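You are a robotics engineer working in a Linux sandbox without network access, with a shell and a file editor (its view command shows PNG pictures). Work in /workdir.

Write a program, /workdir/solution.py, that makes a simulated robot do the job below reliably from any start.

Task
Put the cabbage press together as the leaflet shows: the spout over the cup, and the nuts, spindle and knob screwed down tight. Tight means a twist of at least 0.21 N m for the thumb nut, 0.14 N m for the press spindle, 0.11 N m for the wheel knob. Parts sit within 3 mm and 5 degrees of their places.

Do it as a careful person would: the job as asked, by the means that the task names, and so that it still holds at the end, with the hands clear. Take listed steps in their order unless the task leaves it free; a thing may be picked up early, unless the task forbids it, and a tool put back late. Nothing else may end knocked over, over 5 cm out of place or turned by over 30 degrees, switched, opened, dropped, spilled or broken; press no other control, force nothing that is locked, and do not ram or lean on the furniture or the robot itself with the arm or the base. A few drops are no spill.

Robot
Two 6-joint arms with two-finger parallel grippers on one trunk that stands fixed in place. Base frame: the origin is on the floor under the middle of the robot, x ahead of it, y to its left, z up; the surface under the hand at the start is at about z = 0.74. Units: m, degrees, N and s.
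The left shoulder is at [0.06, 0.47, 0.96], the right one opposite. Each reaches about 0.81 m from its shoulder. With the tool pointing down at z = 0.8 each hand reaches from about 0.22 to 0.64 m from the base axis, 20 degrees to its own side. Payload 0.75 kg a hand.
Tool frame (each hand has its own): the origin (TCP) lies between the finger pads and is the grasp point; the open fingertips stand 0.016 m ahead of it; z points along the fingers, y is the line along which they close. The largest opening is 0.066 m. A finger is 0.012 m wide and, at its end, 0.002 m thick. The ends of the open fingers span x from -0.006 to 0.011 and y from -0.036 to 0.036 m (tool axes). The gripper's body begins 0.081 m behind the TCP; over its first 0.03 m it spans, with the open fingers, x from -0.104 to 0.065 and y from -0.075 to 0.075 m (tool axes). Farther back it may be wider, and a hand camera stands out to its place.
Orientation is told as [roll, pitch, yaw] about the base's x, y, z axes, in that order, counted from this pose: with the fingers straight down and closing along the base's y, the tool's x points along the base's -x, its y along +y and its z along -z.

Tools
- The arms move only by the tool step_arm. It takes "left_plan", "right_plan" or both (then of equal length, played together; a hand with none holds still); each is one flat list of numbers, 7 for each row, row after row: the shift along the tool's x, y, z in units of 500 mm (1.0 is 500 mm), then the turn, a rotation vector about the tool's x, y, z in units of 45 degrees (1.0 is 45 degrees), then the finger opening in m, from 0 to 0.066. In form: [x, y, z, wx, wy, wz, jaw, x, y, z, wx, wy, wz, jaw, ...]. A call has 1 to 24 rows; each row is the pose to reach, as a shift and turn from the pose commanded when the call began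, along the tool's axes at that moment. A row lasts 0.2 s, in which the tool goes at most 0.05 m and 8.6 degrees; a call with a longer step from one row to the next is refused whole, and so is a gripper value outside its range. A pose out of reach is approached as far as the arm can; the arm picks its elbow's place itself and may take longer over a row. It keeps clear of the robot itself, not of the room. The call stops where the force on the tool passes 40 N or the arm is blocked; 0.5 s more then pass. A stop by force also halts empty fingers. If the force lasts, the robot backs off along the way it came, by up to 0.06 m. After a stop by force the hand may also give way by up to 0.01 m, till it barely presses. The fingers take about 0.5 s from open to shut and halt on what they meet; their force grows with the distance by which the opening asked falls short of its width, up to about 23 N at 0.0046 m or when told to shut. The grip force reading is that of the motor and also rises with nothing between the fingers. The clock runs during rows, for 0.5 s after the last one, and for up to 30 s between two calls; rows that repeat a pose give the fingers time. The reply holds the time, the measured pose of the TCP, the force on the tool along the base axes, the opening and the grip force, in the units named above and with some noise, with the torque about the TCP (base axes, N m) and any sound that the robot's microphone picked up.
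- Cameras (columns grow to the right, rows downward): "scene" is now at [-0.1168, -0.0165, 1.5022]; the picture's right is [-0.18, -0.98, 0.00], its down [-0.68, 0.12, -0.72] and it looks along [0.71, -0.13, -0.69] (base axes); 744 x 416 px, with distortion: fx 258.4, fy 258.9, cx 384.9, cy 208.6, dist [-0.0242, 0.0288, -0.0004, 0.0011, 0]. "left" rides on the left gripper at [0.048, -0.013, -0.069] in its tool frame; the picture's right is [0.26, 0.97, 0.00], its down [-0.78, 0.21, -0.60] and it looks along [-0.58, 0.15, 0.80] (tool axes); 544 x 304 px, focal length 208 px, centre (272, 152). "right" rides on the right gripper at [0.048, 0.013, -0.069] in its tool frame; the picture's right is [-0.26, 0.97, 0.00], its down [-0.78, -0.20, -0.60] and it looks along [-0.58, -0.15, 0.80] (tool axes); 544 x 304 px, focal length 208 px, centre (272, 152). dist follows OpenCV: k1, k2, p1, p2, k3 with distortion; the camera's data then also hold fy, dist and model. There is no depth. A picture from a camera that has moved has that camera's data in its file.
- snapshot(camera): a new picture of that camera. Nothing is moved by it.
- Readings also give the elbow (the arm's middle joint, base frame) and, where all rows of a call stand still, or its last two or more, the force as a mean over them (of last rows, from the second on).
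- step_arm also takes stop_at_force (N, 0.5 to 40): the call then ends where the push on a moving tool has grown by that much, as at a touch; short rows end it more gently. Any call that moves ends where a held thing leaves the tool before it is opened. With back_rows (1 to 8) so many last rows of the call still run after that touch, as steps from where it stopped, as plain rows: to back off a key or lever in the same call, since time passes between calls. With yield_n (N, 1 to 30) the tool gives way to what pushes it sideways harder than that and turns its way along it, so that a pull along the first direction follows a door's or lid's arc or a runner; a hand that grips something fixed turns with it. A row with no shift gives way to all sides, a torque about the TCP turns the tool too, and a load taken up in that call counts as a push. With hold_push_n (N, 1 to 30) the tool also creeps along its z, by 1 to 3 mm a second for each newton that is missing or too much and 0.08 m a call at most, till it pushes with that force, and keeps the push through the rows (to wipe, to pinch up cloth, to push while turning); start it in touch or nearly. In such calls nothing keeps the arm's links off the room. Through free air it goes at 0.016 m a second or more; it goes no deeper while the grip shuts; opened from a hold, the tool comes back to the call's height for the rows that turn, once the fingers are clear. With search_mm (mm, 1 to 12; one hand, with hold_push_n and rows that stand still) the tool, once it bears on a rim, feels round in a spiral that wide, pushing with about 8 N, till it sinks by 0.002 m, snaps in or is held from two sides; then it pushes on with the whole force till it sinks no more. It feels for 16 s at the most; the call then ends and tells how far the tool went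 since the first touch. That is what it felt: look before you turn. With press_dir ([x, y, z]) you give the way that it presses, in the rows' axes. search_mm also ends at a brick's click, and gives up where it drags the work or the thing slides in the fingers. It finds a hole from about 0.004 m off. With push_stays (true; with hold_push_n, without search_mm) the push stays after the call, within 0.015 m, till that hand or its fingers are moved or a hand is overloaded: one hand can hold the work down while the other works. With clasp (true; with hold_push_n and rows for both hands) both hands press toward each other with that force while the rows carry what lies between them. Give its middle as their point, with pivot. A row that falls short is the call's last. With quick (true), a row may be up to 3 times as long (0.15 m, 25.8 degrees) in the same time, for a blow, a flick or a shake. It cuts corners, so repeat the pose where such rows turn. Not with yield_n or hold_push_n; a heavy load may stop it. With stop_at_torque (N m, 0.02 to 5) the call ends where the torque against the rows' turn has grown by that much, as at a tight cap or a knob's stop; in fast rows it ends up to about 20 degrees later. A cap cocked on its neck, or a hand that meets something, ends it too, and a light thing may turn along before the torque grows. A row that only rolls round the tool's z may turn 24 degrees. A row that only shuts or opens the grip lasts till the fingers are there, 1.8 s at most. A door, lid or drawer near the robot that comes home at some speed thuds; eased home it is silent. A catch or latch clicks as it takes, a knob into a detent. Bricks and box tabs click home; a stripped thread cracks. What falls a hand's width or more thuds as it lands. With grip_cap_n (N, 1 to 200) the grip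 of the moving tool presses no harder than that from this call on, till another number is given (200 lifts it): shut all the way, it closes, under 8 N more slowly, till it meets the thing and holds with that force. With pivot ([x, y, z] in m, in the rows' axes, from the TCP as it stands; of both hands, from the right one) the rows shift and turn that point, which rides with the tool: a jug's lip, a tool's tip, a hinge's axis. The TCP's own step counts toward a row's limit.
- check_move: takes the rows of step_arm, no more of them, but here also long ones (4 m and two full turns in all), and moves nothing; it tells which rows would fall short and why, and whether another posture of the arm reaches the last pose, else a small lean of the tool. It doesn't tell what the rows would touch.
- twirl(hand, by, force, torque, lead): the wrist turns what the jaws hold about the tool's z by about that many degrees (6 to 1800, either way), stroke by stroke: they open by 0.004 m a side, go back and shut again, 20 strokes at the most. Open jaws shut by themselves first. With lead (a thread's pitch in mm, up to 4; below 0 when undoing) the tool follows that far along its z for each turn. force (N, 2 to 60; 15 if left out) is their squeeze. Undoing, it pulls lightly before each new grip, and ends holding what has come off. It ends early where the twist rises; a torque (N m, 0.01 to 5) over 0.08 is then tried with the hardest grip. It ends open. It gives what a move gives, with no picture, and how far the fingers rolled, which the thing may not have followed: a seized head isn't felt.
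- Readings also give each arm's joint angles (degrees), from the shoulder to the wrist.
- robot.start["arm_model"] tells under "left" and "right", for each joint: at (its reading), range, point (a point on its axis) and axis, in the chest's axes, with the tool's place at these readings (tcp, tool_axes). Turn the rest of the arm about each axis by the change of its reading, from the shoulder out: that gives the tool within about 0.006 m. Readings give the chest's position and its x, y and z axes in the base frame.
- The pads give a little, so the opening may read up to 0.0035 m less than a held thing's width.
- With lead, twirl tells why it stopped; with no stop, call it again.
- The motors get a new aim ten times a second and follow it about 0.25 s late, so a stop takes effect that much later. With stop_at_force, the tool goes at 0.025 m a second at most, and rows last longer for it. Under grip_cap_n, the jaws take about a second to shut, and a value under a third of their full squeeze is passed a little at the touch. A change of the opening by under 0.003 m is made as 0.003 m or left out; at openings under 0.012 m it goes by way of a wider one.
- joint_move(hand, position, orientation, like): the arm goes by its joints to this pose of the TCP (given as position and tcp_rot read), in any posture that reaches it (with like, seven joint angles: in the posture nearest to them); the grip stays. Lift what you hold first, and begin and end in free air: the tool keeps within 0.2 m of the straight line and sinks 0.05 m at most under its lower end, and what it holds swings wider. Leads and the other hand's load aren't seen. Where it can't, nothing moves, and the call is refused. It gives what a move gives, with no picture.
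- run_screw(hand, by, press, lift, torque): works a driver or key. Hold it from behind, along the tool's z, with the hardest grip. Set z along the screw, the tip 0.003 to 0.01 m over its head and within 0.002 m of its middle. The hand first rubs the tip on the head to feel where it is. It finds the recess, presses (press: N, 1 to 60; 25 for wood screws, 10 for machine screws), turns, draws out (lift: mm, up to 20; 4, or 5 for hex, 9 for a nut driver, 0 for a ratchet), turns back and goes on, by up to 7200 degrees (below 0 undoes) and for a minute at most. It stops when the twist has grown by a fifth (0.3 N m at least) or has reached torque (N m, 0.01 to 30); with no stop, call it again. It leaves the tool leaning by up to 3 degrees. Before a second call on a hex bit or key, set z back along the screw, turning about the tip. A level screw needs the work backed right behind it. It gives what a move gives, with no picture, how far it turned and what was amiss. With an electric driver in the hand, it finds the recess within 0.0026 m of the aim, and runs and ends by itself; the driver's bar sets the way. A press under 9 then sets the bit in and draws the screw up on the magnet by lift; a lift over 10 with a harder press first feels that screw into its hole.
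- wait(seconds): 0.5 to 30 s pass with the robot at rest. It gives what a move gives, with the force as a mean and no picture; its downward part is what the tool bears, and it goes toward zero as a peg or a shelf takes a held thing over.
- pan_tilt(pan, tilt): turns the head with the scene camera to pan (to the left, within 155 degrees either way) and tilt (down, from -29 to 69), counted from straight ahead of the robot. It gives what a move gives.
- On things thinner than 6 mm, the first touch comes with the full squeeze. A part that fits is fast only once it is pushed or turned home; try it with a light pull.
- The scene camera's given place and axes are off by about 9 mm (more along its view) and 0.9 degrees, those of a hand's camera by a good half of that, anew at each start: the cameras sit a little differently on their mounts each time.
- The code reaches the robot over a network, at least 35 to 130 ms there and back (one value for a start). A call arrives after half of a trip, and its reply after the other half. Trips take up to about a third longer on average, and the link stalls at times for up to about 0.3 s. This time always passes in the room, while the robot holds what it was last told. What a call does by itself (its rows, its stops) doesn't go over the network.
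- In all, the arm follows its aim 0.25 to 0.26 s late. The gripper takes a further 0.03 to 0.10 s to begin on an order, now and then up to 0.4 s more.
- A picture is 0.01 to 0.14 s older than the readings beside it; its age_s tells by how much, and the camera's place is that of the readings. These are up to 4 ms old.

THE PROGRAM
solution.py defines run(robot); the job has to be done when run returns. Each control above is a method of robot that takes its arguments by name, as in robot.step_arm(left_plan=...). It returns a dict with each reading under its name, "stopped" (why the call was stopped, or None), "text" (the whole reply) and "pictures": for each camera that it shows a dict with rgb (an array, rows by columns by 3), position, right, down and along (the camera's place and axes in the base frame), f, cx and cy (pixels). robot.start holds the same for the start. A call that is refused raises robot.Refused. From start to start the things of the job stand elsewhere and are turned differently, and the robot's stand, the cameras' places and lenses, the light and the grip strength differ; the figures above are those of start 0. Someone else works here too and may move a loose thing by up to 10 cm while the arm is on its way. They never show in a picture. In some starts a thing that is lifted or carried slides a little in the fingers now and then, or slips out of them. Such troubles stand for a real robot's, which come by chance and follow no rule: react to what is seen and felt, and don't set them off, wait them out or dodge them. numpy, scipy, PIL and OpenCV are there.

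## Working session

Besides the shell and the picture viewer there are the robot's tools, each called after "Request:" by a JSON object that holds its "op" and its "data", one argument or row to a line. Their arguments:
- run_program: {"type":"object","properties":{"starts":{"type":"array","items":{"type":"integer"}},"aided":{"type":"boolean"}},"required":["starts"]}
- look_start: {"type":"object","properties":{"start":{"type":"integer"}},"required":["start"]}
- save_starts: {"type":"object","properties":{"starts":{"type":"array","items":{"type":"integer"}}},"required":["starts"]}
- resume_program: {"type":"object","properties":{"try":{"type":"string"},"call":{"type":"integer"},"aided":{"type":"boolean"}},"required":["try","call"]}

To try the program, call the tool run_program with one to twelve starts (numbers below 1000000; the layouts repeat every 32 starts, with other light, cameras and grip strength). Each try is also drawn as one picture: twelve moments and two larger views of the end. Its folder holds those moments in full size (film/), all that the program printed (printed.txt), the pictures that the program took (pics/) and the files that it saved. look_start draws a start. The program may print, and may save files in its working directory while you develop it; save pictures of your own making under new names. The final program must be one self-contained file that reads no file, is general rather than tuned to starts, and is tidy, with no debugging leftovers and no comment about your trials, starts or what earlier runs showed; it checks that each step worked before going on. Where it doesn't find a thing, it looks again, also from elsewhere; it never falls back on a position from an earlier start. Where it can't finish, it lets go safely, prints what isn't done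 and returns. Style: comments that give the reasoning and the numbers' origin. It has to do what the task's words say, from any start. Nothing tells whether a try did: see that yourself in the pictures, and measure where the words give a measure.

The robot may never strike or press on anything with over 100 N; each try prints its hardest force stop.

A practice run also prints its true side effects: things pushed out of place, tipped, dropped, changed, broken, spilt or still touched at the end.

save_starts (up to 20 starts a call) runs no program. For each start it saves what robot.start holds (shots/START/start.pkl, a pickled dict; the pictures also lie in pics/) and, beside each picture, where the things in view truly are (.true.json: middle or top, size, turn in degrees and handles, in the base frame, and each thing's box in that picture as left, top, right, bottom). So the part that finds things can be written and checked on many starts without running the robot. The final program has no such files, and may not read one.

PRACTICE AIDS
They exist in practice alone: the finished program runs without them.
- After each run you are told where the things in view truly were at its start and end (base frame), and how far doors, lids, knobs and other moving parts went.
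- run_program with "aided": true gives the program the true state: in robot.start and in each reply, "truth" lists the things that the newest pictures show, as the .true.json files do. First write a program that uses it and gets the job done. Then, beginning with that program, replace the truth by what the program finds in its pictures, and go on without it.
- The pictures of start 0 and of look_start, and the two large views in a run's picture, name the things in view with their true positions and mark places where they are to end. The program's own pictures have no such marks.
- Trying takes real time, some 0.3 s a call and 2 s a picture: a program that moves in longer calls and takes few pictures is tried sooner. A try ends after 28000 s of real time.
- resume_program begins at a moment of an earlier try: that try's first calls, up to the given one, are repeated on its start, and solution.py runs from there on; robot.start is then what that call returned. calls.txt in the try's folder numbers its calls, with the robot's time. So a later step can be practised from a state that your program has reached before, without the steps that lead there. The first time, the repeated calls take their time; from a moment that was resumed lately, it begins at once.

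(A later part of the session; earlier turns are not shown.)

```bash
cd /workdir; cat src/j_skills.py src/k_screws.py
```

```text
from i_eyes import *

# ----------------------------------------------------------------------------
# Taking parts up and putting them in their places.
# ----------------------------------------------------------------------------

PRESS = 5 * MM                           # overtravel that makes the soft arm bear on a thing with about 3 N


class Carrying:
    """One part on its way in one hand."""

    def __init__(self, arms, eyes, name, hand):
        self.arms, self.eyes, self.world, self.name, self.hand = arms, eyes, arms.world, name, hand
        self.cameras, self.parent, self.target = [hand], None, None

    def check(self, stopped, doing):
        if stopped:
            raise Trouble(f'{doing} the {self.name}: {stopped}')

    def take(self, move, rise):
        """Grip the part and lift it straight up."""
        arms, world, name, hand = self.arms, self.world, self.name, self.hand
        arms.jaw[hand] = min(move.width + AIR, WIDE)
        arms.travel(hand, backed_off(world.at(name) @ move.grip))
        for distance in (0.02, 0):
            if not self.eyes.look(hand, name):
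                world.lost.add(name)
                raise Trouble(f'the {name} is not where it was')
            arms.settle(hand, backed_off(world.at(name) @ move.grip, distance), across=1.5 * MM, tries=2 if distance else 4)
        self.eyes.look(hand, name)
        arms.grip(hand, 0)
        if abs(world.opening[hand] - move.width + 1 * MM) > 3.5 * MM:
            world.lost.add(name)
            raise Trouble(f'the grip on the {name} is {world.opening[hand] / MM:.0f} mm wide')
        world.attach(name, hand)
        world.loosen(name, world.play(name, (0.7, 2, 0.7), (1, 1.5, 1)))
        self.check(arms.glide(hand, shifted(world.at(hand), rise * EZ)), 'lifting')
        self.eyes.look(hand, name)
        note('   in hand', (step_between(inverse(move.grip), world.poses[name]) / ([MM] * 3 + [DEG] * 3)).round(1))  #dev

    def foot(self):
        return self.world.poses[self.name][:3, 3]

    def goal(self):
        return self.world.at(self.parent) @ self.target

    def miss(self):
        """Where the part's foot is, seen from its goal."""
        return self.world.at(self.name)[:3, 3] - self.goal()[:3, 3]

    def tool_for(self, height):
        return shifted(self.goal(), height * EZ) @ inverse(self.world.poses[self.name])

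    def look(self):
        for camera in self.cameras:
            self.eyes.look_at_press(camera, self.name) if self.parent else self.eyes.look(camera, self.name)
        note('   AT', self.name, (self.miss() / MM).round(1), 'lean', (self.world.at(self.name)[:2, 2] / DEG).round(1)); truth_of(kind_of(self.name))  #dev

    def arrive(self, stop, parent):
        """Carry the part to above the stop's best pose for it."""
        world, goal = self.world, best_goal(stop, self.hand)
        if goal is None:
            raise Trouble(f'the {self.name} lies badly in the hand')
        self.parent, self.target = parent, inverse(world.at(parent)) @ goal
        self.arms.travel(self.hand, self.tool_for(stop.rise))
        world.loosen(self.name, world.play(self.name, (0.3, 0.1, 0.3), (0.7, 0.7, 0.3)))

    def call_watcher(self, height):
        """The other hand's camera comes to see the guide from the side."""
        if len(self.cameras) == 1 and self.eyes.face(OTHER[self.hand], self.goal()[:3, 3] + height * EZ, 0.2, 55 * DEG):
            self.cameras.append(OTHER[self.hand])

    def line_up(self, height):
        """Bring the part over its guide, by what the cameras see."""
        for above, across in ((12 * MM, 2 * MM), (5 * MM, 1 * MM)):
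            self.look()
            if self.miss()[2] > height + above - 4 * MM or above < 6 * MM:
                self.arms.settle(self.hand, self.tool_for(height + above), self.foot(), across, upward=3 * MM)

    def bear_down(self, height, within):
        """Lower the part to that height, and wiggle it while it is held up. True if it got there."""
        arms = self.arms
        self.check(arms.dip(self.hand, self.foot(), self.miss()[2] - height + PRESS), 'lowering')
        for radius in (1.2, 2.2, 3.2):
            note('   DOWN', self.name, (self.miss() / MM).round(1), 'wanted', round(height / MM, 1))  #dev
            if self.miss()[2] < height + within:
                break
            self.check(arms.wiggle(self.hand, self.foot(), self.goal()[:3, 3], radius * MM, PRESS + 1 * MM), 'wiggling')
        self.world.loosen(self.name, self.world.play(self.name, (0.5, 0.1, 0.5), (0.5, 1, 0.3)))
        self.look()
        return self.miss()[2] < height + within

    def enter(self, entry):
        """Get the part into the guide that begins that far over its goal."""
        depth = min(entry, 4 * MM)
        for _ in range(4):
            self.line_up(entry)
            if self.bear_down(entry - depth, 2 * MM) and size(self.miss()[:2]) < (2.5 if depth else 1.5) * MM:
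                return
            self.check(self.arms.dip(self.hand, self.foot(), -0.008), 'lifting')
            self.call_watcher(entry)
        raise Trouble(f'the {self.name} does not go in')

    def sink(self):
        """Lower the part along its guide, by stretches short enough that a jam stays gentle."""
        for _ in range(9):
            left = self.miss()[2]
            if left < 10 * MM:
                break
            wanted = max(left - 0.035, 5 * MM)
            self.check(self.arms.glide(self.hand, self.tool_for(wanted), 0.008), 'lowering')
            if self.miss()[2] > wanted + 8 * MM:
                self.bear_down(self.miss()[2] - 4 * MM, 1.5 * MM)
        if self.miss()[2] > 2 * MM and not self.bear_down(0, 3 * MM) and self.miss()[2] > 8 * MM:
            raise Trouble(f'the {self.name} does not go all the way down')

    def release(self):
        arms, world, hand = self.arms, self.world, self.hand
        arms.relax(hand)                 # a push that is left would jerk the opening fingers
        world.attach(self.name, None)
        arms.grip(hand, world.opening[hand] + AIR + 1 * MM)
        world.loosen(self.name, doubt(1, 1.5))
        self.check(arms.glide(hand, backed_off(world.at(hand))), 'leaving')

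    def build_in(self, watched):
        """Put the part on its seat in the press."""
        world, name, entry = self.world, self.name, SEATS[self.name].entry * MM
        self.arrive(seat_stop(world, name), 'base')
        if watched:
            self.call_watcher(entry)
        self.enter(entry)
        self.sink()
        self.release()
        if entry > 8 * MM:               # a long guide holds the part on its axis, however it has turned in the fingers
            world.loosen(name, doubt(np.array([3, 3, 1]), 3))
            upright = pose(self.goal()[:3, 3], about(2, yaw_of(world.at(name))))
            world.assume(name, 'base', upright, np.eye(6)[[0, 1, 3, 4]], (1 * MM, 1 * MM, 1 * DEG, 1 * DEG))

    def lay_down(self, stop):
        """Put the part on the table."""
        self.arrive(stop, None)
        self.look()
        self.arms.settle(self.hand, self.tool_for(8 * MM), self.foot(), across=4 * MM, upward=3 * MM, tries=2)
        self.check(self.arms.glide(self.hand, self.tool_for(-PRESS), 0.004), 'lowering')
        self.release()
        self.world.assume(self.name, None, self.goal(), np.eye(6)[2:5], (0.3 * MM, 0.3 * DEG, 0.3 * DEG))
        self.look()


def slide(arms, eyes, goal, ways):
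    """Slide the press to a goal with a hand on each rod; ways are the hands' poses along the way."""
    world, planned = arms.world, arms.world.at('base')

    def pose_of(hand, k):
        return shifted(ways[hand][k], post_of(hand, start) - post_of(hand, planned))

    start = planned
    for hand in HANDS:
        arms.jaw[hand] = POST_OPENING
        arms.travel(hand, ways[hand][0] @ pose(-BACK_OFF * EZ))
        if 'base' not in eyes.look_at_press(hand):
            raise Trouble('the press is not where it was')
    start = world.at('base')
    for hand in HANDS:
        arms.settle(hand, pose_of(hand, 0), across=2.5 * MM, upward=5 * MM, tries=2)
        arms.jaw[hand] = 0
    arms.play({hand: [arms.aim[hand]] for hand in HANDS})
    held = {hand: world.at(hand)[:3, 3] - post_of(hand, start) for hand in HANDS}
    try:
        if min(world.opening.values()) < 3.5 * MM:
            raise Trouble('a hand has missed its rod')
        # The press takes 15 to 25 N. The soft arms lag by what they pull, so that is added and then trimmed.
        pull = 11 * unit((goal - start)[:3, 3] * [1, 1, 0])
        ends = {hand: pose(post_of(hand, goal) + held[hand], ways[hand][-1, :3, :3]) for hand in HANDS}
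        stopped = arms.haul({hand: [pose_of(hand, k) for k in range(1, len(ways[hand]) - 1)] + [ends[hand]] for hand in HANDS}, pull)
        trims = np.zeros((2, 3))
        for _ in range(4):
            misses = np.array([(ends[hand] - world.at(hand))[:3, 3] * [1, 1, 0] for hand in HANDS])
            misses[:, 1] = misses[:, 1].mean()                   # the rods' distance cannot change
            note('   SLID', (misses[:, :2] / MM).round(1).tolist())  #dev
            if stopped or np.abs(misses).max() < 3.5 * MM:
                break
            trims += np.clip(1.4 * misses, -0.012, 0.012)        # the joints' friction takes part of each trim
            stopped = arms.haul({hand: [shifted(ends[hand], trim)] for hand, trim in zip(HANDS, trims)}, pull)
        if stopped:
            raise Trouble(f'sliding the press: {stopped}')
    finally:
        arms.relax(*HANDS)
        left, right = (world.at(hand)[:3, 3] - held[hand] for hand in HANDS)
        now = standing(*(left + right)[:2] / 2, np.arctan2(*(left - right)[1::-1]) - np.pi / 2)
        world.loosen('base', doubt(np.array([5, 5, 0]), np.array([0, 0, 2.5])), step_between(start, now) * [1, 1, 0, 0, 0, 1])
        arms.jaw = dict.fromkeys(HANDS, POST_OPENING)
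        arms.play({hand: [arms.aim[hand]] for hand in HANDS})
        for hand in HANDS:
            arms.glide(hand, world.at(hand) @ pose(-BACK_OFF * EZ))
    for hand in HANDS:
        eyes.look_at_press(hand)
from j_skills import *

# ----------------------------------------------------------------------------
# Screwing down, by strokes of the wrist's roll with the fingers upright on the part's axis.
# ----------------------------------------------------------------------------

# Pitch and length of each thread in mm, from the parts' descent, and the task's twist in N m.
Thread = namedtuple('Thread', 'pitch length tight')
THREADS = dict(nut=Thread(1.25, 7, 0.21), spindle=Thread(6, 30, 0.14), knob=Thread(1.25, 7.5, 0.11))
STROKE = 158 * DEG                       # to either side of the roll's middle


def upright(hand, point, roll=0.0):
    """The pose with the fingers straight down at a point and the wrist's roll at that angle."""
    return pose(point, aimed(heading_to(hand, point), 0, roll))


def rolled(T, angle, pitch=0.0):
    """The rows that roll the tool from a pose, 23.5 degrees at a time, and follow a thread."""
    count = int(np.ceil(abs(angle) / (23.5 * DEG)))
    return [T @ pose(EZ * pitch * MM * part / (2 * np.pi), about(2, part)) for part in angle * np.arange(1, count + 1) / count]


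class Screwing:
    """One part being screwed down by one hand."""

    def __init__(self, arms, eyes, name):
        self.arms, self.eyes, self.world, self.name = arms, eyes, arms.world, name
        self.thread, self.hold = THREADS[kind_of(name)], HOLDS[kind_of(name)][0]
        self.seat = pose((SEATS[name].place - self.thread.length * EZ) * MM)
        self.hand = min(HANDS, key=lambda hand: range_to(hand, self.world.at(name)[:3, 3]))
        self.width = self.hold.width * MM
        self.frictions = [0.14]          # what the roll reads while it turns freely, in N m
        self.wary = 0                    # short steps still to be made after a stop by torque

    def twist(self):
        return self.arms.reading[self.hand + '_moment'][2] - np.median(self.frictions)

    def roll(self):
        return self.world.joints[self.hand][5]

    def to_go(self):
        return (self.world.at(self.name) - self.world.at('base') @ self.seat)[2, 3]

    def grip_pose(self):
        """Over the thread's axis, with the wrist wound back and the fingertips clear of what the part comes down on."""
        place = (self.world.at('base') @ self.seat)[:3, 3] + EZ * max(self.to_go() + (self.hold.height + self.hold.ahead) * MM, 21 * MM)
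        return upright(self.hand, place, self.world.offsets[self.hand][5] - STROKE)

    def turn_by(self, angle, press, **options):
        """Roll the wrist; True if the rising twist stopped it."""
        arms, hand, before = self.arms, self.hand, self.roll()
        start = arms.aim[hand] @ pose(press * EZ)
        stopped = arms.play({hand: [start] * (press > 0) + rolled(start, angle, self.thread.pitch)}, **options)
        note('   ROLL', round(angle / DEG), 'at', round(self.roll() / DEG), 'M', arms.reading[hand + '_moment'][2], round(self.twist(), 2), (stopped or '')[:60])  #dev
        if stopped and 'torque' not in stopped:
            raise Trouble(f'turning the {self.name}: {stopped}')
        sunk = (self.roll() - before) / (2 * np.pi) * self.thread.pitch
        self.world.loosen(self.name, doubt(np.array([0, 0, 0.4 * sunk]), 0), -sunk * MM * np.eye(6)[2])
        return bool(stopped)

    def stroke(self):
        """Grip and turn as far as the wrist goes; True once the part is tight."""
        arms, hand = self.arms, self.hand
        wanted = 1.6 * self.thread.tight + 0.06      # friction grows with the load, and the reading scatters
        arms.settle(hand, self.grip_pose(), across=1.5 * MM, upward=2 * MM, tries=3)
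        arms.grip(hand, 0)
        if abs(self.world.opening[hand] - self.width) > 4 * MM:
            raise Trouble(f'the grip on the {self.name} is {self.world.opening[hand] / MM:.0f} mm wide')
        press, twist, loaded = 2 * MM, 0, []     # a slight push keeps the part on its thread
        while self.roll() < STROKE - 2 * DEG:
            # A stop by torque may fail to come, and fingers that slip for long walk off the part. So the last
            # millimetres go in short steps, as do those after such a stop, with a reading at rest after each.
            free, room = (self.to_go() / MM - 1.5) / self.thread.pitch * 2 * np.pi, STROKE - self.roll()
            if free > 30 * DEG and twist < 0.07 and self.wary <= 0:
                self.wary = 3 * self.turn_by(min(free, room), press, stop_at_torque=0.05)
                press = 0
                if self.wary:
                    continue
            else:
                step = 20 if twist < 0.07 and self.wary < 3 else np.clip((wanted - twist) / 0.02, 3, 8)
                self.turn_by(min(step * DEG, room), press)
                self.wary -= 1
            press, twist = 0, self.twist()
            if abs(twist) < 0.07:
                self.frictions.append(arms.reading[hand + '_moment'][2])
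            loaded = loaded + [twist] if twist > 0.07 or loaded and max(loaded) > 0.2 else []
            if twist >= wanted:
                return True
            if len(loaded) >= 10 or loaded and twist < max(loaded) - 0.12:       # the fingers slip
                return max(loaded) >= self.thread.tight + 0.06
        return False

    def run(self):
        arms, world, hand = self.arms, self.world, self.hand
        arms.travel(OTHER[hand], PARK[OTHER[hand]])          # the camera's bracket sweeps a wide circle
        arms.jaw[hand] = self.width + 17 * MM
        arms.travel(hand, shifted(self.grip_pose(), 0.03 * EZ))
        for _ in range(int(self.thread.length / self.thread.pitch * np.pi / STROKE) + 5):
            self.eyes.look(hand, 'base', 'beam', self.name)
            note('   LEFT', self.name, round(self.to_go() / MM, 1)); truth_of(kind_of(self.name))  #dev
            tight = self.stroke()
            arms.grip(hand, self.width + 17 * MM)
            arms.regain_aim(hand)
            if tight:
                break
            back = -STROKE - self.roll()
            over = arms.straight(hand, self.grip_pose() @ pose(axes=about(2, -back)), 0.02)
            if arms.play({hand: over + rolled(over[-1], back)}):
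                raise Trouble(f'the {hand} wrist was stopped while it wound back')
        arms.glide(hand, shifted(world.at(hand), 0.04 * EZ), free=True)
        if not tight:
            raise Trouble(f'the {self.name} did not get tight')
```

```bash
cd /workdir; cat dev/lg.sh; cat dev/rec.py; for s in 128 129 130 131 134 135; do ls -la --time-style=full-iso runs/055_start$s/log.txt runs/055_start$s/layout.pkl | awk '{print $7,$9,$5}'; done
```

```text
#!/bin/bash
# lg.sh RUN [from-pattern] : short log
f=$(ls -d /workdir/runs/$1*/log.txt | head -1)
awk -v p="${2:-.}" '$0~p{f=1} f' $f | grep -vE "${3:-^ +settle|fit base: ok|picture|^travel}" | sed -E 's/ +/ /g; s/t=[0-9.]+ //; s/ w=[0-9.]+\/0\.[0-9]//' | cut -c1-${4:-170}
import sys; sys.path[:0]=['/workdir/dev','/workdir/src']
import pickle,copy,time,os,numpy as np
np.set_printoptions(precision=3,suppress=True,linewidth=200)
_f=None; S=dict(n=0,t=0.,stdout=not os.getcwd().startswith('/workdir/runs'),quiet=False,truth=None)
def note(*a):
    global _f
    if S['quiet']: return
    if S['stdout']: return print(*a)
    if _f is None: _f=open('log.txt','a')
    print(*a,file=_f,flush=True)
log=note
def note_call(arms,control,args):
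    r=arms.reading; S['n']+=1; S['t']=r.get('time_s',0); hs=[h for h in('left','right') if h+'_plan' in args or args.get('hand')==h]
    o={k:(np.round(v,3).tolist() if isinstance(v,(list,float)) else v) for k,v in args.items() if not k.endswith('_plan') and k!='hand'}
    s=' '.join(f"{h[0].upper()} n={len(args.get(h+'_plan',[]))//7} p={(arms.world.at(h)[:3,3]*1000).round(1)} F={r[h+'_ft_force']} w={r[h+'_gripper_width']*1000:.1f}/{r[h+'_gripper_force']}" for h in hs)
    if not S['stdout']:
        if control=='step_arm': S['pending']=(S['n'],hs,dict(arms.world.joints),{h:arms.world.held(h) for h in hs},bool(r['stopped']) or len(o)>0,{h:r[h+'_ft_force'] for h in hs})
    extra=[l for l in r['text'].split('\n') if l.strip() and not l.startswith(('time_s','left_','right_','chest','head','left joints','right joints','stops so far'))]
    note(f"      #{S['n']} t={S['t']} {control if control!='step_arm' else ''} {s} {o or ''} {'STOP '+r['stopped'] if r['stopped'] else ''} {' | '.join(extra)}")
def note_aim(arms):
    if not S['stdout']: pickle.dump((*S['pending'],dict(arms.aim)),open('lag.pkl','ab'))
def note_picture(world,camera,reply):
    S['n']+=1; S['truth']=reply.get('truth'); shot=reply['pictures'][camera]
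    if not S['stdout']:
        import cv2
        w=copy.copy(world); w.cov=w.cov.astype(np.float32); os.makedirs('w',exist_ok=True)
        pickle.dump((w,camera,{k:v for k,v in shot.items() if k!='rgb'},S['truth']),open(f"w/{S['n']}.pkl",'wb'))
        cv2.imwrite(f"w/{S['n']}.png",shot['rgb'][...,::-1])
    note(f"      #{S['n']} picture {camera}")
def note_fit(fit,found):
    if found is None or not fit.count: return note(f"        fit {fit.name}: out of sight")
    s=fit.step/([1e-3]*3+[np.pi/180]*3)
    note(f"        fit {fit.name}: {'ok ' if found else 'NO '} q={fit.quality:.2f} n={fit.count} sur={fit.surprise:.0f} step={s.round(1)}")
def checkpoint(job,label):
    note(f"==== {label} after call {S['n']} t={S['t']} cpu={time.process_time():.0f}")
    if not S['stdout']:
        r=job.arms.robot; job.arms.robot=job.robot=None; pickle.dump((job,S['n']),open(f"ck{S['n']}.pkl",'wb')); job.arms.robot=job.robot=r
def resume(robot,run,n):
    job,S['n']=pickle.load(open(f'/workdir/runs/{run}/ck{n}.pkl','rb')); job.arms.robot=job.robot=robot
    if not hasattr(job.arms,'roughness'): job.arms.bias={h:np.zeros(6) for h in('left','right')}; job.arms.roughness={h:np.ones(6) for h in('left','right')}
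    job.__dict__.pop('hands',None)
    note('resumed',run,n,'time',robot.start.get('time_s')); return job
def truth_of(*words):
    for t in S['truth'] or []:
        if any(w in t['name'] for w in words): note('        TRUTH',t['name'],t['centre'],'yaw',t['yaw'],'tilt',t['tilt'],t['foot_top_z'],{k:v for k,v in t.items() if k not in('name','centre','yaw','tilt','foot_top_z','size','box')} or '')
def note_survey(world,front):
    if S['stdout']: return
    pickle.dump(({n:world.at(n) for n in world.parts()},front),open('layout.pkl','wb')); note('SURVEYED t',S['t'],'front',round(front,3),'cpu',round(time.process_time()))
15:02:31.523781574 runs/055_start128/layout.pkl 2694
15:38:37.005870599 runs/055_start128/log.txt 167391
15:05:28.200926242 runs/055_start129/layout.pkl 2694
15:19:20.849922521 runs/055_start129/log.txt 101400
15:03:04.100120624 runs/055_start130/layout.pkl 2694
15:36:45.113875624 runs/055_start130/log.txt 181282
15:02:19.875498155 runs/055_start131/layout.pkl 2694
15:51:53.257834840 runs/055_start131/log.txt 203963
15:02:05.981501910 runs/055_start134/layout.pkl 2694
15:29:26.673895314 runs/055_start134/log.txt 156604
15:05:26.937476127 runs/055_start135/layout.pkl 2694
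15:24:36.265908356 runs/055_start135/log.txt 137093
```

```bash
cd /workdir; for s in 128 129; do echo == $s; grep -nE "ACTION|SEATED|SLID|TROUBLE|SURVEYED" runs/055_start$s/log.txt | cut -c1-170; done
```

```text
== 128
253:SURVEYED t 105.6 front 0.288 cpu 35
255:ACTION put cup ('left', np.float64(0.7), array([0.466, 0.01 , 0.754]), 'tilt', 10) t 105.6
321:   SEATED? cup [-0.8 -0.5  0.2] 0.1 0.0
323:   SEATED? cup [-0.8 -0.5  0.2] 0.1 0.0
325:ACTION relay nut right ('right', np.float64(1.9), array([ 0.543, -0.186,  0.74 ]), 'tilt', 20) t 145.4
369:ACTION slide base [ 0.406 -0.02   0.74 ] t 172.8
390:   SLID [[-7.1, -3.3], [2.3, -3.3]]
392:   SLID [[-2.9, -3.0], [5.2, -3.0]]
394:   SLID [[-1.0, -2.0], [7.3, -2.0]]
396:   SLID [[-1.2, -2.0], [6.9, -2.0]]
409:ACTION put pan ('left', np.float64(0.3), array([ 0.403, -0.018,  0.78 ]), 'tilt', 0) t 203.5
476:   SEATED? pan [-0.5  0.3  0.5] 0.4 1.5
478:   SEATED? pan [-0.5  0.3  0.5] 0.4 1.5
480:ACTION put basket ('left', np.float64(-0.0), array([ 0.403, -0.018,  0.79 ]), 'tilt', 0) t 259.3
541:   SEATED? basket [ 0.7 -0.8  0.6] 0.2 0.0
543:   SEATED? basket [ 0.7 -0.8  0.6] 0.2 0.0
545:ACTION put plunger ('right', np.float64(0.1), array([ 0.403, -0.018,  0.795]), 'tilt', 10) t 285.8
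691:   SEATED? plunger [0.6 1.3 1. ] 0.4 0.0
693:   SEATED? plunger [0.6 1.3 1. ] 0.4 0.0
695:ACTION put sleeve right ('right', np.float64(0.4), array([ 0.399, -0.103,  0.753]), 'tilt', 20) t 336.0
826:   SEATED? sleeve right [ 0.1 -0.4  0.6] 0.2 0.0
829:   SEATED? sleeve right [ 0.1 -0.4  0.6] 0.2 0.0
831:ACTION put sleeve left ('right', np.float64(1.1), array([0.407, 0.066, 0.754]), 'tilt', 30) t 373.8
972:   SEATED? sleeve left [-0.2  0.2 -0.2] 0.2 0.0
975:   SEATED? sleeve left [-0.2  0.2 -0.2] 0.2 0.0
977:ACTION put beam ('right', np.float64(0.1), array([ 0.403, -0.019,  0.875]), 'tilt', 10) t 414.1
1373:   SEATED? beam [ 0.3  0.7 -0.5] 0.4 0.1
1375:   SEATED? beam [ 0.3  0.7 -0.5] 0.4 0.1
1377:ACTION slide base [ 0.406 -0.04   0.74 ] t 574.4
1410:   SLID [[-7.5, -10.2], [8.5, -10.2]]
1412:   SLID [[-8.3, -6.0], [6.5, -6.0]]
1414:   SLID [[-7.8, -5.6], [5.8, -5.6]]
1416:   SLID [[-2.8, -1.0], [1.0, -1.0]]
1440:ACTION put nut left ('left', np.float64(0.2), array([0.408, 0.045, 0.898]), 'tilt', 10) t 604.0
1529:   SEATED? nut left [-0.3  0.7  0.9] 0.1 0.0
1532:   SEATED? nut left [-0.3  0.7  0.9] 0.1 0.0
1691:ACTION put nut right ('right', np.float64(0.0), array([ 0.405, -0.125,  0.898]), 'tilt', 0) t 747.1
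1787:   SEATED? nut right [ 0.2 -0.6  1.6] 0.8 0.0
1790:   SEATED? nut right [ 0.2 -0.6  1.6] 0.8 0.0
1966:ACTION slide base [ 0.406 -0.07   0.74 ] t 899.2
2002:   SLID [[-12.1, -10.8], [7.9, -10.8]]
2004:   SLID [[-9.0, -3.9], [8.2, -3.9]]
2006:   SLID [[-4.0, -1.0], [6.8, -1.0]]
2008:   SLID [[-2.0, 0.1], [3.0, 0.1]]
2036:ACTION slide base [ 0.406 -0.07   0.74 ] t 930.1
2072:   SLID [[-1.7, -0.8], [3.1, -0.8]]
2100:ACTION slide base [ 0.406 -0.07   0.74 ] t 949.6
2135:   SLID [[-1.9, -0.4], [3.2, -0.4]]
2163:ACTION slide base [ 0.406 -0.07   0.74 ] t 968.5
2198:   SLID [[-2.0, -0.3], [3.0, -0.3]]
2226:ACTION slide base [ 0.436 -0.07   0.74 ] t 982.0
2261:   SLID [[14.1, 2.3], [11.5, 2.3]]
2263:   SLID [[6.6, 2.6], [-2.9, 2.6]]
2265:   SLID [[5.2, 2.7], [-4.7, 2.7]]
2267:   SLID [[1.6, 3.0], [-7.9, 3.0]]
2296:TROUBLE no way was found to bring the spindle to its place
2329:TROUBLE no way was found to bring the spindle to its place
2360:TROUBLE no way was found to bring the spindle to its place
2391:TROUBLE no way was found to bring the spindle to its place
2422:TROUBLE no way was found to bring the spindle to its place
== 129
593:SURVEYED t 235.6 front 0.24 cpu 70
595:ACTION put cup ('left', np.float64(0.4), array([0.417, 0.01 , 0.754]), 'tilt', 0) t 235.6
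654:   SEATED? cup [ 0.3 -0.6  0.5] 0.3 0.0
656:   SEATED? cup [ 0.3 -0.6  0.5] 0.3 0.0
658:ACTION put pan ('left', np.float64(0.5), array([0.493, 0.011, 0.78 ]), 'tilt', 0) t 297.6
779:   SEATED? pan [0.1 0.5 0.2] 0.1 1.7
781:   SEATED? pan [0.1 0.5 0.2] 0.1 1.7
783:ACTION put basket ('left', np.float64(0.3), array([0.493, 0.011, 0.79 ]), 'tilt', 10) t 375.9
846:   SEATED? basket [ 0.6 -0.8  0.2] 0.1 0.0
848:   SEATED? basket [ 0.6 -0.8  0.2] 0.1 0.0
850:ACTION put plunger ('right', np.float64(1.0), array([0.493, 0.011, 0.795]), 'tilt', 30) t 417.8
927:   SEATED? plunger [0.2 0.9 0.9] 1.0 0.0
929:   SEATED? plunger [0.2 0.9 0.9] 1.0 0.0
931:ACTION slide base [ 0.468 -0.03   0.74 ] t 458.0
958:   SLID [[-12.5, -10.1], [6.7, -10.1]]
960:   SLID [[-11.2, -5.5], [8.9, -5.5]]
962:   SLID [[-9.9, -2.4], [9.1, -2.4]]
964:   SLID [[-9.2, -2.9], [8.2, -2.9]]
983:ACTION put sleeve right ('right', np.float64(1.1), array([ 0.466, -0.111,  0.754]), 'tilt', 10) t 493.9
1115:   SEATED? sleeve right [ 0.5 -0.6  0.5] 0.1 0.0
1118:   SEATED? sleeve right [ 0.5 -0.6  0.5] 0.1 0.0
1120:ACTION put sleeve left ('right', np.float64(1.8), array([0.469, 0.059, 0.754]), 'tilt', 40) t 537.6
1137:TROUBLE the grip on the sleeve left is 0 mm wide
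1193:ACTION relay nut right ('right', np.float64(1.1), array([ 0.285, -0.233,  0.74 ]), 'tilt', 0) t 574.2
1234:ACTION slide base [ 0.438 -0.03   0.74 ] t 609.2
1263:   SLID [[-6.7, -2.9], [-4.5, -2.9]]
1265:   SLID [[0.7, -1.2], [3.3, -1.2]]
1285:ACTION slide base [0.418 0.    0.74 ] t 641.0
1313:   SLID [[4.4, 6.3], [-10.3, 6.3]]
1315:   SLID [[7.2, 3.3], [-7.2, 3.3]]
1317:   SLID [[9.0, 0.9], [-3.4, 0.9]]
1319:   SLID [[8.6, 1.3], [-3.3, 1.3]]
1340:TROUBLE no way was found to bring the sleeve left to its place
1378:TROUBLE no way was found to bring the sleeve left to its place
1413:TROUBLE no way was found to bring the sleeve left to its place
1448:TROUBLE no way was found to bring the sleeve left to its place
```

```bash
cd /workdir; for s in 130 131 134 135; do echo == $s; grep -nE "ACTION|SLID|TROUBLE|SURVEYED" runs/055_start$s/log.txt | sed -E "s/np.float64//; s/array//; s/ +/ /g" | cut -c1-130; done; mkdir -p dev/layouts_new; for s in 128 129 130 131 134 135; do cp runs/055_start$s/layout.pkl dev/layouts_new/$((s%32)).pkl; done; ls dev/layouts | tr '\n' ' '
```

```text
== 130
288:SURVEYED t 119.8 front 0.242 cpu 33
290:ACTION put cup ('left', (0.2), ([0.422, 0.056, 0.754]), 'tilt', 0) t 119.8
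353:ACTION put pan ('left', (0.3), ([0.499, 0.055, 0.78 ]), 'tilt', 0) t 151.8
479:ACTION put basket ('left', (0.0), ([0.499, 0.055, 0.79 ]), 'tilt', 0) t 219.3
551:ACTION put plunger ('left', (0.5), ([0.499, 0.055, 0.795]), 'tilt', 20) t 268.4
641:ACTION relay nut left ('left', (1.4), ([0.407, 0.241, 0.74 ]), 'tilt', 0) t 301.1
687:ACTION relay nut right ('right', (0.6), ([ 0.317, -0.149, 0.74 ]), 'tilt', 0) t 326.6
692:TROUBLE the nut right is not where it was
747:ACTION slide base [0.36 0.01 0.74] t 348.0
773: SLID [[-7.9, -4.6], [-1.8, -4.6]]
775: SLID [[-0.5, -1.6], [5.1, -1.6]]
777: SLID [[-0.3, -1.5], [5.2, -1.5]]
779: SLID [[-0.5, -1.5], [5.0, -1.5]]
798:ACTION put sleeve right ('right', (0.0), ([ 0.357, -0.075, 0.755]), 'tilt', 10) t 380.4
931:ACTION put sleeve left ('right', (1.2), ([0.362, 0.096, 0.754]), 'tilt', 30) t 422.3
951:TROUBLE the sleeve left lies badly in the hand
1009:ACTION put sleeve left ('right', (1.2), ([0.362, 0.097, 0.754]), 'tilt', 30) t 457.8
1154:ACTION put beam ('right', (0.1), ([0.36 , 0.012, 0.875]), 'tilt', 10) t 497.1
1328:ACTION put nut left ('left', (0.4), ([0.363, 0.098, 0.898]), 'tilt', 0) t 548.9
1333:TROUBLE the nut left is not where it was
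1623:ACTION put nut left ('right', (0.9), ([0.362, 0.099, 0.898]), 'tilt', 30) t 609.5
1881:TROUBLE the grip on the nut left is 37 mm wide
1947:TROUBLE the grip on the nut left is 37 mm wide
2020:ACTION put nut right ('left', (0.5), ([ 0.358, -0.071, 0.898]), 'tilt', 20) t 822.0
2290:ACTION slide base [ 0.36 -0.02 0.74] t 983.7
2304:TROUBLE the press is not where it was
2337:ACTION slide base [ 0.36 -0.02 0.74] t 1008.2
2351:TROUBLE the press is not where it was
2382:ACTION slide base [ 0.36 -0.02 0.74] t 1022.4
2417: SLID [[-6.8, -5.7], [3.4, -5.7]]
2419: SLID [[-5.2, -1.8], [4.3, -1.8]]
2421: SLID [[-4.0, -1.5], [4.3, -1.5]]
2423: SLID [[-3.1, -1.2], [4.2, -1.2]]
2452:ACTION slide base [ 0.39 -0.03 0.74] t 1055.3
2489: SLID [[21.2, -8.6], [23.4, -8.6]]
2494:TROUBLE sliding the press: stopped in row 9 (left hand): the force on the tool passed its limit at 40 N (the readings are fro
2530:ACTION slide base [ 0.39 -0.03 0.74] t 1108.5
2567: SLID [[22.0, -7.0], [23.8, -7.0]]
2572:TROUBLE sliding the press: stopped in row 8 (left hand): the force on the tool passed its limit at 40 N (the readings are fro
2608:ACTION slide base [ 0.39 -0.03 0.74] t 1156.6
2645: SLID [[21.7, -6.6], [24.0, -6.6]]
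2650:TROUBLE sliding the press: stopped in row 8 (left hand): the force on the tool passed its limit at 40 N (the readings are fro
== 131
178:SURVEYED t 106.3 front 0.289 cpu 30
180:ACTION put cup ('left', (0.6), ([0.469, 0.011, 0.754]), 'tilt', 10) t 106.3
185:TROUBLE the cup is not where it was
245:ACTION put cup ('left', (0.6), ([0.47 , 0.011, 0.754]), 'tilt', 10) t 140.7
315:ACTION put pan ('left', (1.4), ([0.547, 0.01 , 0.78 ]), 'tilt', 20) t 182.9
385:ACTION put basket ('left', (1.2), ([0.547, 0.01 , 0.79 ]), 'tilt', 20) t 224.5
458:ACTION put plunger ('right', (1.8), ([0.548, 0.01 , 0.795]), 'tilt', 40) t 263.7
537:ACTION relay nut right ('right', (1.0), ([ 0.364, -0.214, 0.74 ]), 'tilt', 0) t 308.4
578:ACTION slide base [ 0.407 -0.05 0.74 ] t 336.3
607: SLID [[-17.4, -7.1], [1.9, -7.1]]
609: SLID [[-11.4, -4.2], [7.0, -4.2]]
611: SLID [[-6.5, -1.8], [9.6, -1.8]]
613: SLID [[-5.5, -1.6], [9.3, -1.6]]
632:ACTION put sleeve right ('right', (1.0), ([ 0.398, -0.132, 0.754]), 'tilt', 30) t 371.2
764:ACTION put sleeve left ('right', (1.2), ([0.409, 0.038, 0.754]), 'tilt', 30) t 413.7
918:ACTION put beam ('right', (0.0), ([ 0.405, -0.048, 0.875]), 'tilt', 0) t 469.1
1062:ACTION put nut left ('left', (0.1), ([0.411, 0.037, 0.898]), 'tilt', 10) t 507.8
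1421:ACTION put nut right ('right', (0.2), ([ 0.4 , -0.132, 0.898]), 'tilt', 10) t 678.9
1680:ACTION slide base [ 0.407 -0.08 0.74 ] t 827.8
1717: SLID [[-12.3, -11.0], [9.8, -11.0]]
1719: SLID [[-10.4, -3.5], [8.7, -3.5]]
1721: SLID [[-8.1, -2.3], [7.4, -2.3]]
1723: SLID [[-5.2, -1.7], [6.1, -1.7]]
1729:TROUBLE sliding the press: stopped in row 2 (right hand): the force on the tool passed its limit at 40 N (the readings are fr
1764:ACTION relay spindle ('right', (3.5), ([ 0.563, -0.307, 0.748]), 'tilt', 2) t 880.7
1807:ACTION put spindle ('right', (1.7), ([ 0.409, -0.079, 0.891]), 'tilt', 50) t 922.0
2062:ACTION put wheel ('right', (0.0), ([ 0.407, -0.078, 0.916]), 'tilt', 0) t 1059.2
2181:ACTION put knob ('left', (1.0), ([ 0.407, -0.078, 0.938]), 'tilt', 30) t 1090.9
2510:ACTION slide base [0.538 0.005 0.74 ] t 1241.2
2554: SLID [[128.8, 81.6], [132.8, 81.6]]
2559:TROUBLE sliding the press: stopped in row 6 (right hand): the force on the tool passed its limit at 40 N (the readings are fr
2592:ACTION slide base [0.539 0.005 0.74 ] t 1291.9
2635: SLID [[121.3, 72.8], [119.7, 72.8]]
2640:TROUBLE sliding the press: stopped in row 10 (right hand): the force on the tool passed its limit at 40 N (the readings are f
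2673:ACTION slide base [0.539 0.005 0.74 ] t 1337.1
2716: SLID [[120.5, 85.1], [129.2, 85.1]]
2721:TROUBLE sliding the press: stopped in row 6 (right hand): the force on the tool passed its limit at 40 N (the readings are fr
2754:ACTION slide base [0.539 0.005 0.74 ] t 1383.5
2797: SLID [[120.4, 82.2], [127.5, 82.2]]
2802:TROUBLE sliding the press: stopped in row 7 (right hand): the force on the tool passed its limit at 40 N (the readings are fr
2835:ACTION slide base [0.539 0.005 0.74 ] t 1429.4
2878: SLID [[120.2, 83.8], [126.7, 83.8]]
2883:TROUBLE sliding the press: stopped in row 5 (right hand): the force on the tool passed its limit at 40 N (the readings are fr
== 134
160:SURVEYED t 91.1 front 0.336 cpu 28
162:ACTION put cup ('left', (0.5), ([0.514, 0.061, 0.754]), 'tilt', 10) t 91.1
220:ACTION put pan ('left', (1.3), ([0.592, 0.061, 0.78 ]), 'tilt', 20) t 116.2
286:ACTION put basket ('left', (1.2), ([0.592, 0.061, 0.79 ]), 'tilt', 20) t 150.5
291:TROUBLE the basket is not where it was
348:ACTION put basket ('left', (1.2), ([0.592, 0.061, 0.79 ]), 'tilt', 20) t 173.9
458:ACTION put plunger ('left', (2.1), ([0.591, 0.061, 0.795]), 'tilt', 40) t 217.2
612:ACTION relay beam ('right', (2.3), ([ 0.591, -0.189, 0.74 ]), 'tilt', 10) t 285.8
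650:ACTION slide base [ 0.454 -0.01 0.74 ] t 304.4
679: SLID [[-13.5, -9.8], [5.1, -9.8]]
681: SLID [[-11.0, -7.1], [8.0, -7.1]]
683: SLID [[-5.5, -3.2], [10.8, -3.2]]
685: SLID [[-5.6, -3.2], [10.3, -3.2]]
704:ACTION put sleeve right ('right', (1.2), ([ 0.444, -0.09 , 0.754]), 'tilt', 30) t 339.9
846:ACTION put sleeve left ('right', (2.2), ([0.462, 0.079, 0.754]), 'tilt', 40) t 386.8
1004:ACTION put beam ('right', (0.4), ([ 0.453, -0.005, 0.875]), 'tilt', 20) t 438.6
1325:TROUBLE the beam does not go in
1380:ACTION put beam ('right', (0.4), ([ 0.453, -0.005, 0.875]), 'tilt', 20) t 531.0
1531:ACTION put nut left ('right', (2.0), ([0.462, 0.08 , 0.898]), 'tilt', 40) t 569.0
1883:ACTION put nut right ('right', (0.1), ([ 0.444, -0.089, 0.898]), 'tilt', 0) t 739.8
1888:TROUBLE the nut right is not where it was
2111:ACTION slide base [ 0.454 -0.09 0.74 ] t 794.2
2145: SLID [[-20.0, -17.2], [17.1, -17.2]]
2147: SLID [[-16.9, -10.7], [16.1, -10.7]]
2149: SLID [[-12.9, -5.8], [13.0, -5.8]]
2151: SLID [[-10.0, -2.6], [8.9, -2.6]]
2157:TROUBLE sliding the press: stopped in row 3 (right hand): the force on the tool passed its limit at 40 N (the readings are fr
2193:ACTION put nut right ('right', (0.1), ([ 0.452, -0.172, 0.898]), 'tilt', 0) t 844.3
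2198:TROUBLE the nut right is not where it was
2318:ACTION put nut right ('right', (0.1), ([ 0.45 , -0.173, 0.898]), 'tilt', 0) t 874.5
2323:TROUBLE the nut right is not where it was
2373:ACTION put nut right ('right', (0.1), ([ 0.45 , -0.173, 0.898]), 'tilt', 0) t 889.6
2379:TROUBLE the nut right is not where it was
== 135
510:SURVEYED t 239.7 front 0.152 cpu 56
512:ACTION put cup ('left', (0.3), ([0.373, 0.112, 0.754]), 'tilt', 0) t 239.7
567:ACTION put pan ('left', (0.3), ([0.451, 0.113, 0.78 ]), 'tilt', 0) t 266.6
632:ACTION put basket ('left', (-0.0), ([0.451, 0.112, 0.79 ]), 'tilt', 0) t 295.2
699:ACTION put plunger ('left', (0.0), ([0.451, 0.112, 0.795]), 'tilt', 10) t 328.2
780:ACTION put sleeve right ('right', (1.0), ([0.452, 0.027, 0.754]), 'tilt', 30) t 354.5
914:ACTION put sleeve left ('left', (2.4), ([0.45 , 0.198, 0.755]), 'tilt', 40) t 402.6
1137:ACTION put beam ('left', (3.0), ([0.45 , 0.112, 0.875]), 'tilt', 40) t 464.2
1290:ACTION slide base [0.39 0.05 0.74] t 513.8
1322: SLID [[-15.0, -10.9], [1.5, -10.9]]
1324: SLID [[-7.9, -2.7], [8.4, -2.7]]
1326: SLID [[-1.2, 0.6], [10.1, 0.6]]
1328: SLID [[-1.2, 0.1], [9.5, 0.1]]
1353:ACTION put nut left ('left', (0.2), ([0.39 , 0.136, 0.899]), 'tilt', 10) t 547.6
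1619:ACTION put nut right ('right', (1.9), ([ 0.382, -0.034, 0.898]), 'tilt', 20) t 690.4
1966:TROUBLE the nut right does not go in
1989:TROUBLE the nut right lies badly in the hand
2011:TROUBLE the nut right lies badly in the hand
2033:TROUBLE the nut right lies badly in the hand
2055:TROUBLE the nut right lies badly in the handls: cannot access 'dev/layouts': No such file or directory
```

View /workdir/runs/055_start128/film.png

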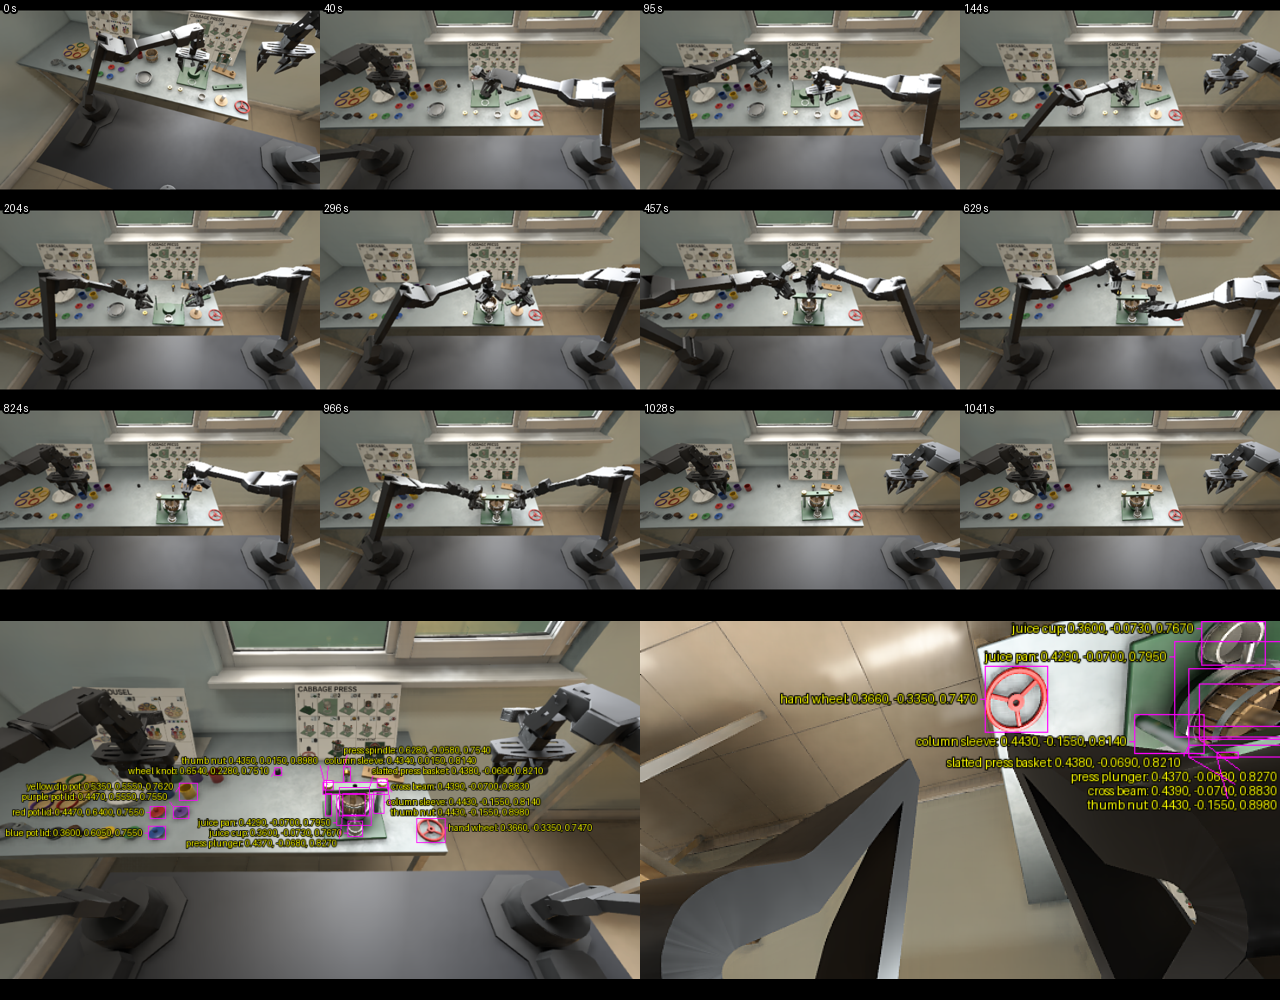

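```bash
cd /workdir; python3 - <<'E'
import re,os,time
for s in (131,128):
    d=f'runs/055_start{s}'; p=None
    for l in open(d+'/log.txt'):
        m=re.match(r'==== (.*) after call (\d+) t=([\d.]+) cpu=(\d+)',l)
        if m:
            r=os.path.getmtime(f'{d}/ck{m[2]}.pkl'); c=(r,int(m[2]),float(m[3]),int(m[4]))
            if p and c[2]>p[2]+20: print(s,time.strftime('%H:%M',time.gmtime(r)),m[1][:28].ljust(28),'real %4.0f calls %3d sim %4.0f cpu %3d  ratio %.1f'%(*[a-b for a,b in zip(c,p)],(c[0]-p[0]-c[3]+p[3])/(c[2]-p[2])))
            p=c
    break
E
```

```text
131 15:02 ['cup'] None                 real  153 calls  45 sim  106 cpu  29  ratio 1.2
131 15:03 ['cup'] None                 real   24 calls  10 sim   21 cpu   1  ratio 1.1
131 15:04 ['pan'] None                 real   75 calls  26 sim   42 cpu  16  ratio 1.4
131 15:05 ['basket'] None              real   74 calls  26 sim   42 cpu  12  ratio 1.5
131 15:06 ['plunger'] None             real   66 calls  26 sim   39 cpu   9  ratio 1.5
131 15:07 ['sleeve right'] None        real   66 calls  28 sim   45 cpu   7  ratio 1.3
131 15:08 ['sleeve right'] None        real   41 calls  18 sim   28 cpu   4  ratio 1.3
131 15:09 ['sleeve right'] None        real   68 calls  21 sim   35 cpu   3  ratio 1.9
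131 15:10 ['sleeve left'] None         real   74 calls  33 sim   42 cpu   7  ratio 1.6
131 15:12 ['beam'] None                real   90 calls  41 sim   55 cpu   7  ratio 1.5
131 15:13 ['nut left'] None            real   71 calls  31 sim   39 cpu   9  ratio 1.6
131 15:15 ['nut right'] nut left       real  122 calls  43 sim   57 cpu   8  ratio 2.0
131 15:20 ['nut right'] None           real  266 calls  70 sim  114 cpu   2  ratio 2.3
131 15:21 ['spindle'] nut right        real  101 calls  24 sim   39 cpu   4  ratio 2.5
131 15:27 ['spindle'] None             real  349 calls  71 sim  110 cpu   2  ratio 3.2
131 15:29 ['spindle'] None             real  112 calls  18 sim   37 cpu   4  ratio 2.9
131 15:31 ['spindle'] None             real   84 calls  21 sim   41 cpu   5  ratio 1.9
131 15:32 ['wheel'] spindle            real  105 calls  30 sim   47 cpu   6  ratio 2.1
131 15:36 ['wheel'] None               real  240 calls  47 sim   90 cpu   2  ratio 2.6
131 15:38 ['knob'] None                real   81 calls  24 sim   32 cpu   8  ratio 2.3
131 15:40 [] knob                      real  148 calls  40 sim   51 cpu   6  ratio 2.8
131 15:45 [] None                      real  262 calls  43 sim   99 cpu   1  ratio 2.6
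131 15:46 [] None                      real   55 calls  15 sim   32 cpu   1  ratio 1.7
131 15:47 [] None                      real   47 calls  14 sim   26 cpu   1  ratio 1.7
131 15:48 [] None                      real   55 calls  14 sim   27 cpu   1  ratio 2.0
131 15:50 [] None                      real   60 calls  14 sim   27 cpu   2  ratio 2.2
```

```bash
cd /workdir; sed -n '2510,2560p' runs/055_start131/log.txt | grep -vE "fit (cup|pan|basket|plunger|sleeve|nut|wheel|knob|spindle|beam)" | sed -E 's/ +/ /g' | cut -c1-260; sed -n '2484,2494p' runs/055_start130/log.txt | sed -E 's/ +/ /g' | cut -c1-260
```

```text
ACTION slide base [0.538 0.005 0.74 ] t 1241.2
travel left [0.405 0.039 0.837] spare 2.0 rows 21
 #749 t=1246.8 L n=24 p=[324.7 156.3 977.1] F=[-5.7, 4.1, -0.1] w=35.9/0.2 
 #750 t=1248.7 L n=7 p=[407. 41.8 835.1] F=[-6.0, 5.8, 3.6] w=35.9/0.1 
 #751 picture left
 fit base: ok q=0.67 n=129 sur=4 step=[-1.1 -1.1 -0.1 -0. 0. -0. ]
travel right [ 0.399 -0.192 0.849] spare 0.8 rows 34
 #752 t=1254.6 R n=24 p=[ 335.9 -151.7 944. ] F=[7.7, 7.5, -0.2] w=35.9/0.0 
 #753 t=1260.0 R n=24 p=[ 341.3 -201.9 908.5] F=[6.6, 3.7, -2.4] w=35.9/0.0 
 #754 t=1262.6 R n=10 p=[ 397.2 -191.4 848.3] F=[-5.8, -3.9, 3.5] w=35.9/0.1 
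 #755 picture right
 fit base: ok q=0.73 n=110 sur=3 step=[-1. 0.4 -0.7 -0.1 -0.1 0.1]
 settle left [ -0.1 -30.9 -24.4] 0.2 [-0.2 -0. 0.1 -0.1 -0.2] [0.8 0.8 1. 1.4 1.7]
 #756 t=1264.3 L n=4 p=[407.8 8.6 811.1] F=[-5.8, 6.6, 4.3] w=35.9/0.1 
 settle left [0.9 0.3 0. ] 0.6 [ 0. 0.1 -0.1 0.2 0.3] [0.7 0.9 1.2 1.1 1.4]
 settle right [ 3.8 27.3 -27.8] 0.3 [ 0.1 -0.3 -0. -0.3 0.1] [0.9 0.9 0.9 0.7 0.9]
 #757 t=1265.7 R n=4 p=[ 401.7 -164. 821.8] F=[-5.6, -3.8, 3.8] w=35.9/0.1 
 settle right [ 0.7 0.1 -0.7] 0.2 [ 0. -0.2 -0.1 -0. 0.1] [0.8 1. 0.9 0.9 0.8]
 #758 t=1266.7 L n=1 p=[409.8 8.3 810.8] F=[-7.4, 7.4, 3.6] w=17.9/33.2 R n=1 p=[ 402.7 -163.5 821.3] F=[-2.3, -3.6, 4.7] w=18.3/32.9 
 #759 t=1268.4 L n=24 p=[410.5 8.7 810.5] F=[-3.5, 3.8, 3.7] w=17.9/32.5 R n=24 p=[ 405.8 -161.3 819.9] F=[3.5, 1.6, 1.0] w=17.9/33.1 STOP stopped in row 6 (right hand): the force on the tool passed its limit at 40 N (the readings are from after the stop); the
 SLID [[128.8, 81.6], [132.8, 81.6]]
 #760 t=1269.4 L n=1 p=[410.2 8.8 810.6] F=[1.2, 0.8, -5.0] w=17.9/32.7 R n=1 p=[ 405.5 -161.3 820. ] F=[0.1, 0.3, -9.7] w=17.9/33.1 
 #761 t=1270.3 L n=1 p=[410.5 8.9 811.5] F=[-1.1, -0.1, -7.1] w=35.9/0.0 R n=1 p=[ 406.7 -160.7 823.3] F=[3.4, 0.4, -4.7] w=35.9/0.2 
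 #762 t=1271.7 L n=4 p=[407.5 36.4 846.6] F=[7.7, -7.5, -5.4] w=35.9/0.0 
 #763 t=1273.1 R n=4 p=[ 407.1 -185.9 860.7] F=[6.8, 2.3, -5.3] w=35.9/0.0 
TROUBLE sliding the press: stopped in row 6 (right hand): the force on the tool passed its limit at 40 N (the readings are from after the stop); the commanded pose is now the measured one
 TRUTH juice cup [0.325, -0.074, 0.767] yaw -42.0 tilt 0 [0.754, 0.78] 
 settle right [ -0.3 24.6 -27.9] 0.4 [-0. -0.3 0.1 -0.3 0.4] [1. 0.9 0.8 1. 1.4]
 #664 t=1080.3 R n=4 p=[ 356.3 -103.2 822.6] F=[-4.6, -4.1, 3.6] w=36.1/0.1 
 settle right [-0.3 -0.7 -0.9] 0.8 [-0. -0.3 -0. -0.9 0.4] [1. 1. 0.9 0.8 1.2]
 #665 t=1081.3 L n=1 p=[360.7 65.9 820.1] F=[-7.3, 8.3, 4.9] w=17.7/34.1 R n=1 p=[ 356.3 -102.7 822.5] F=[-7.8, -5.2, 5.4] w=18.6/32.9 
 #666 t=1083.6 L n=11 p=[365.5 61.1 819.3] F=[5.8, -3.5, 0.4] w=17.7/33.2 R n=11 p=[ 365.7 -105.6 822.5] F=[5.5, 1.8, 1.9] w=18.4/33.2 STOP stopped in row 9 (left hand): the force on the tool passed its limit at 40 N (the readings are from after the stop); the
 SLID [[21.2, -8.6], [23.4, -8.6]]
 #667 t=1084.5 L n=1 p=[365.3 61. 819.4] F=[3.8, -1.9, -6.5] w=17.7/32.9 R n=1 p=[ 365.4 -105.7 822.6] F=[2.5, 3.7, -13.3] w=18.4/33.3 
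 #668 t=1085.5 L n=1 p=[365.9 60.2 822.1] F=[0.2, -0.9, -5.8] w=35.5/0.0 R n=1 p=[ 365.1 -105.1 826.5] F=[4.3, 1.0, -7.3] w=36.5/0.1 
 #669 t=1086.9 L n=4 p=[371.4 87.4 859. ] F=[8.1, -6.4, -4.4] w=35.5/0.1 
 #670 t=1088.3 R n=4 p=[ 364.7 -130.9 864.2] F=[6.0, 4.8, -5.0] w=36.5/0.1 
TROUBLE sliding the press: stopped in row 9 (left hand): the force on the tool passed its limit at 40 N (the readings are from after the stop); the commanded pose is now the measured one
```

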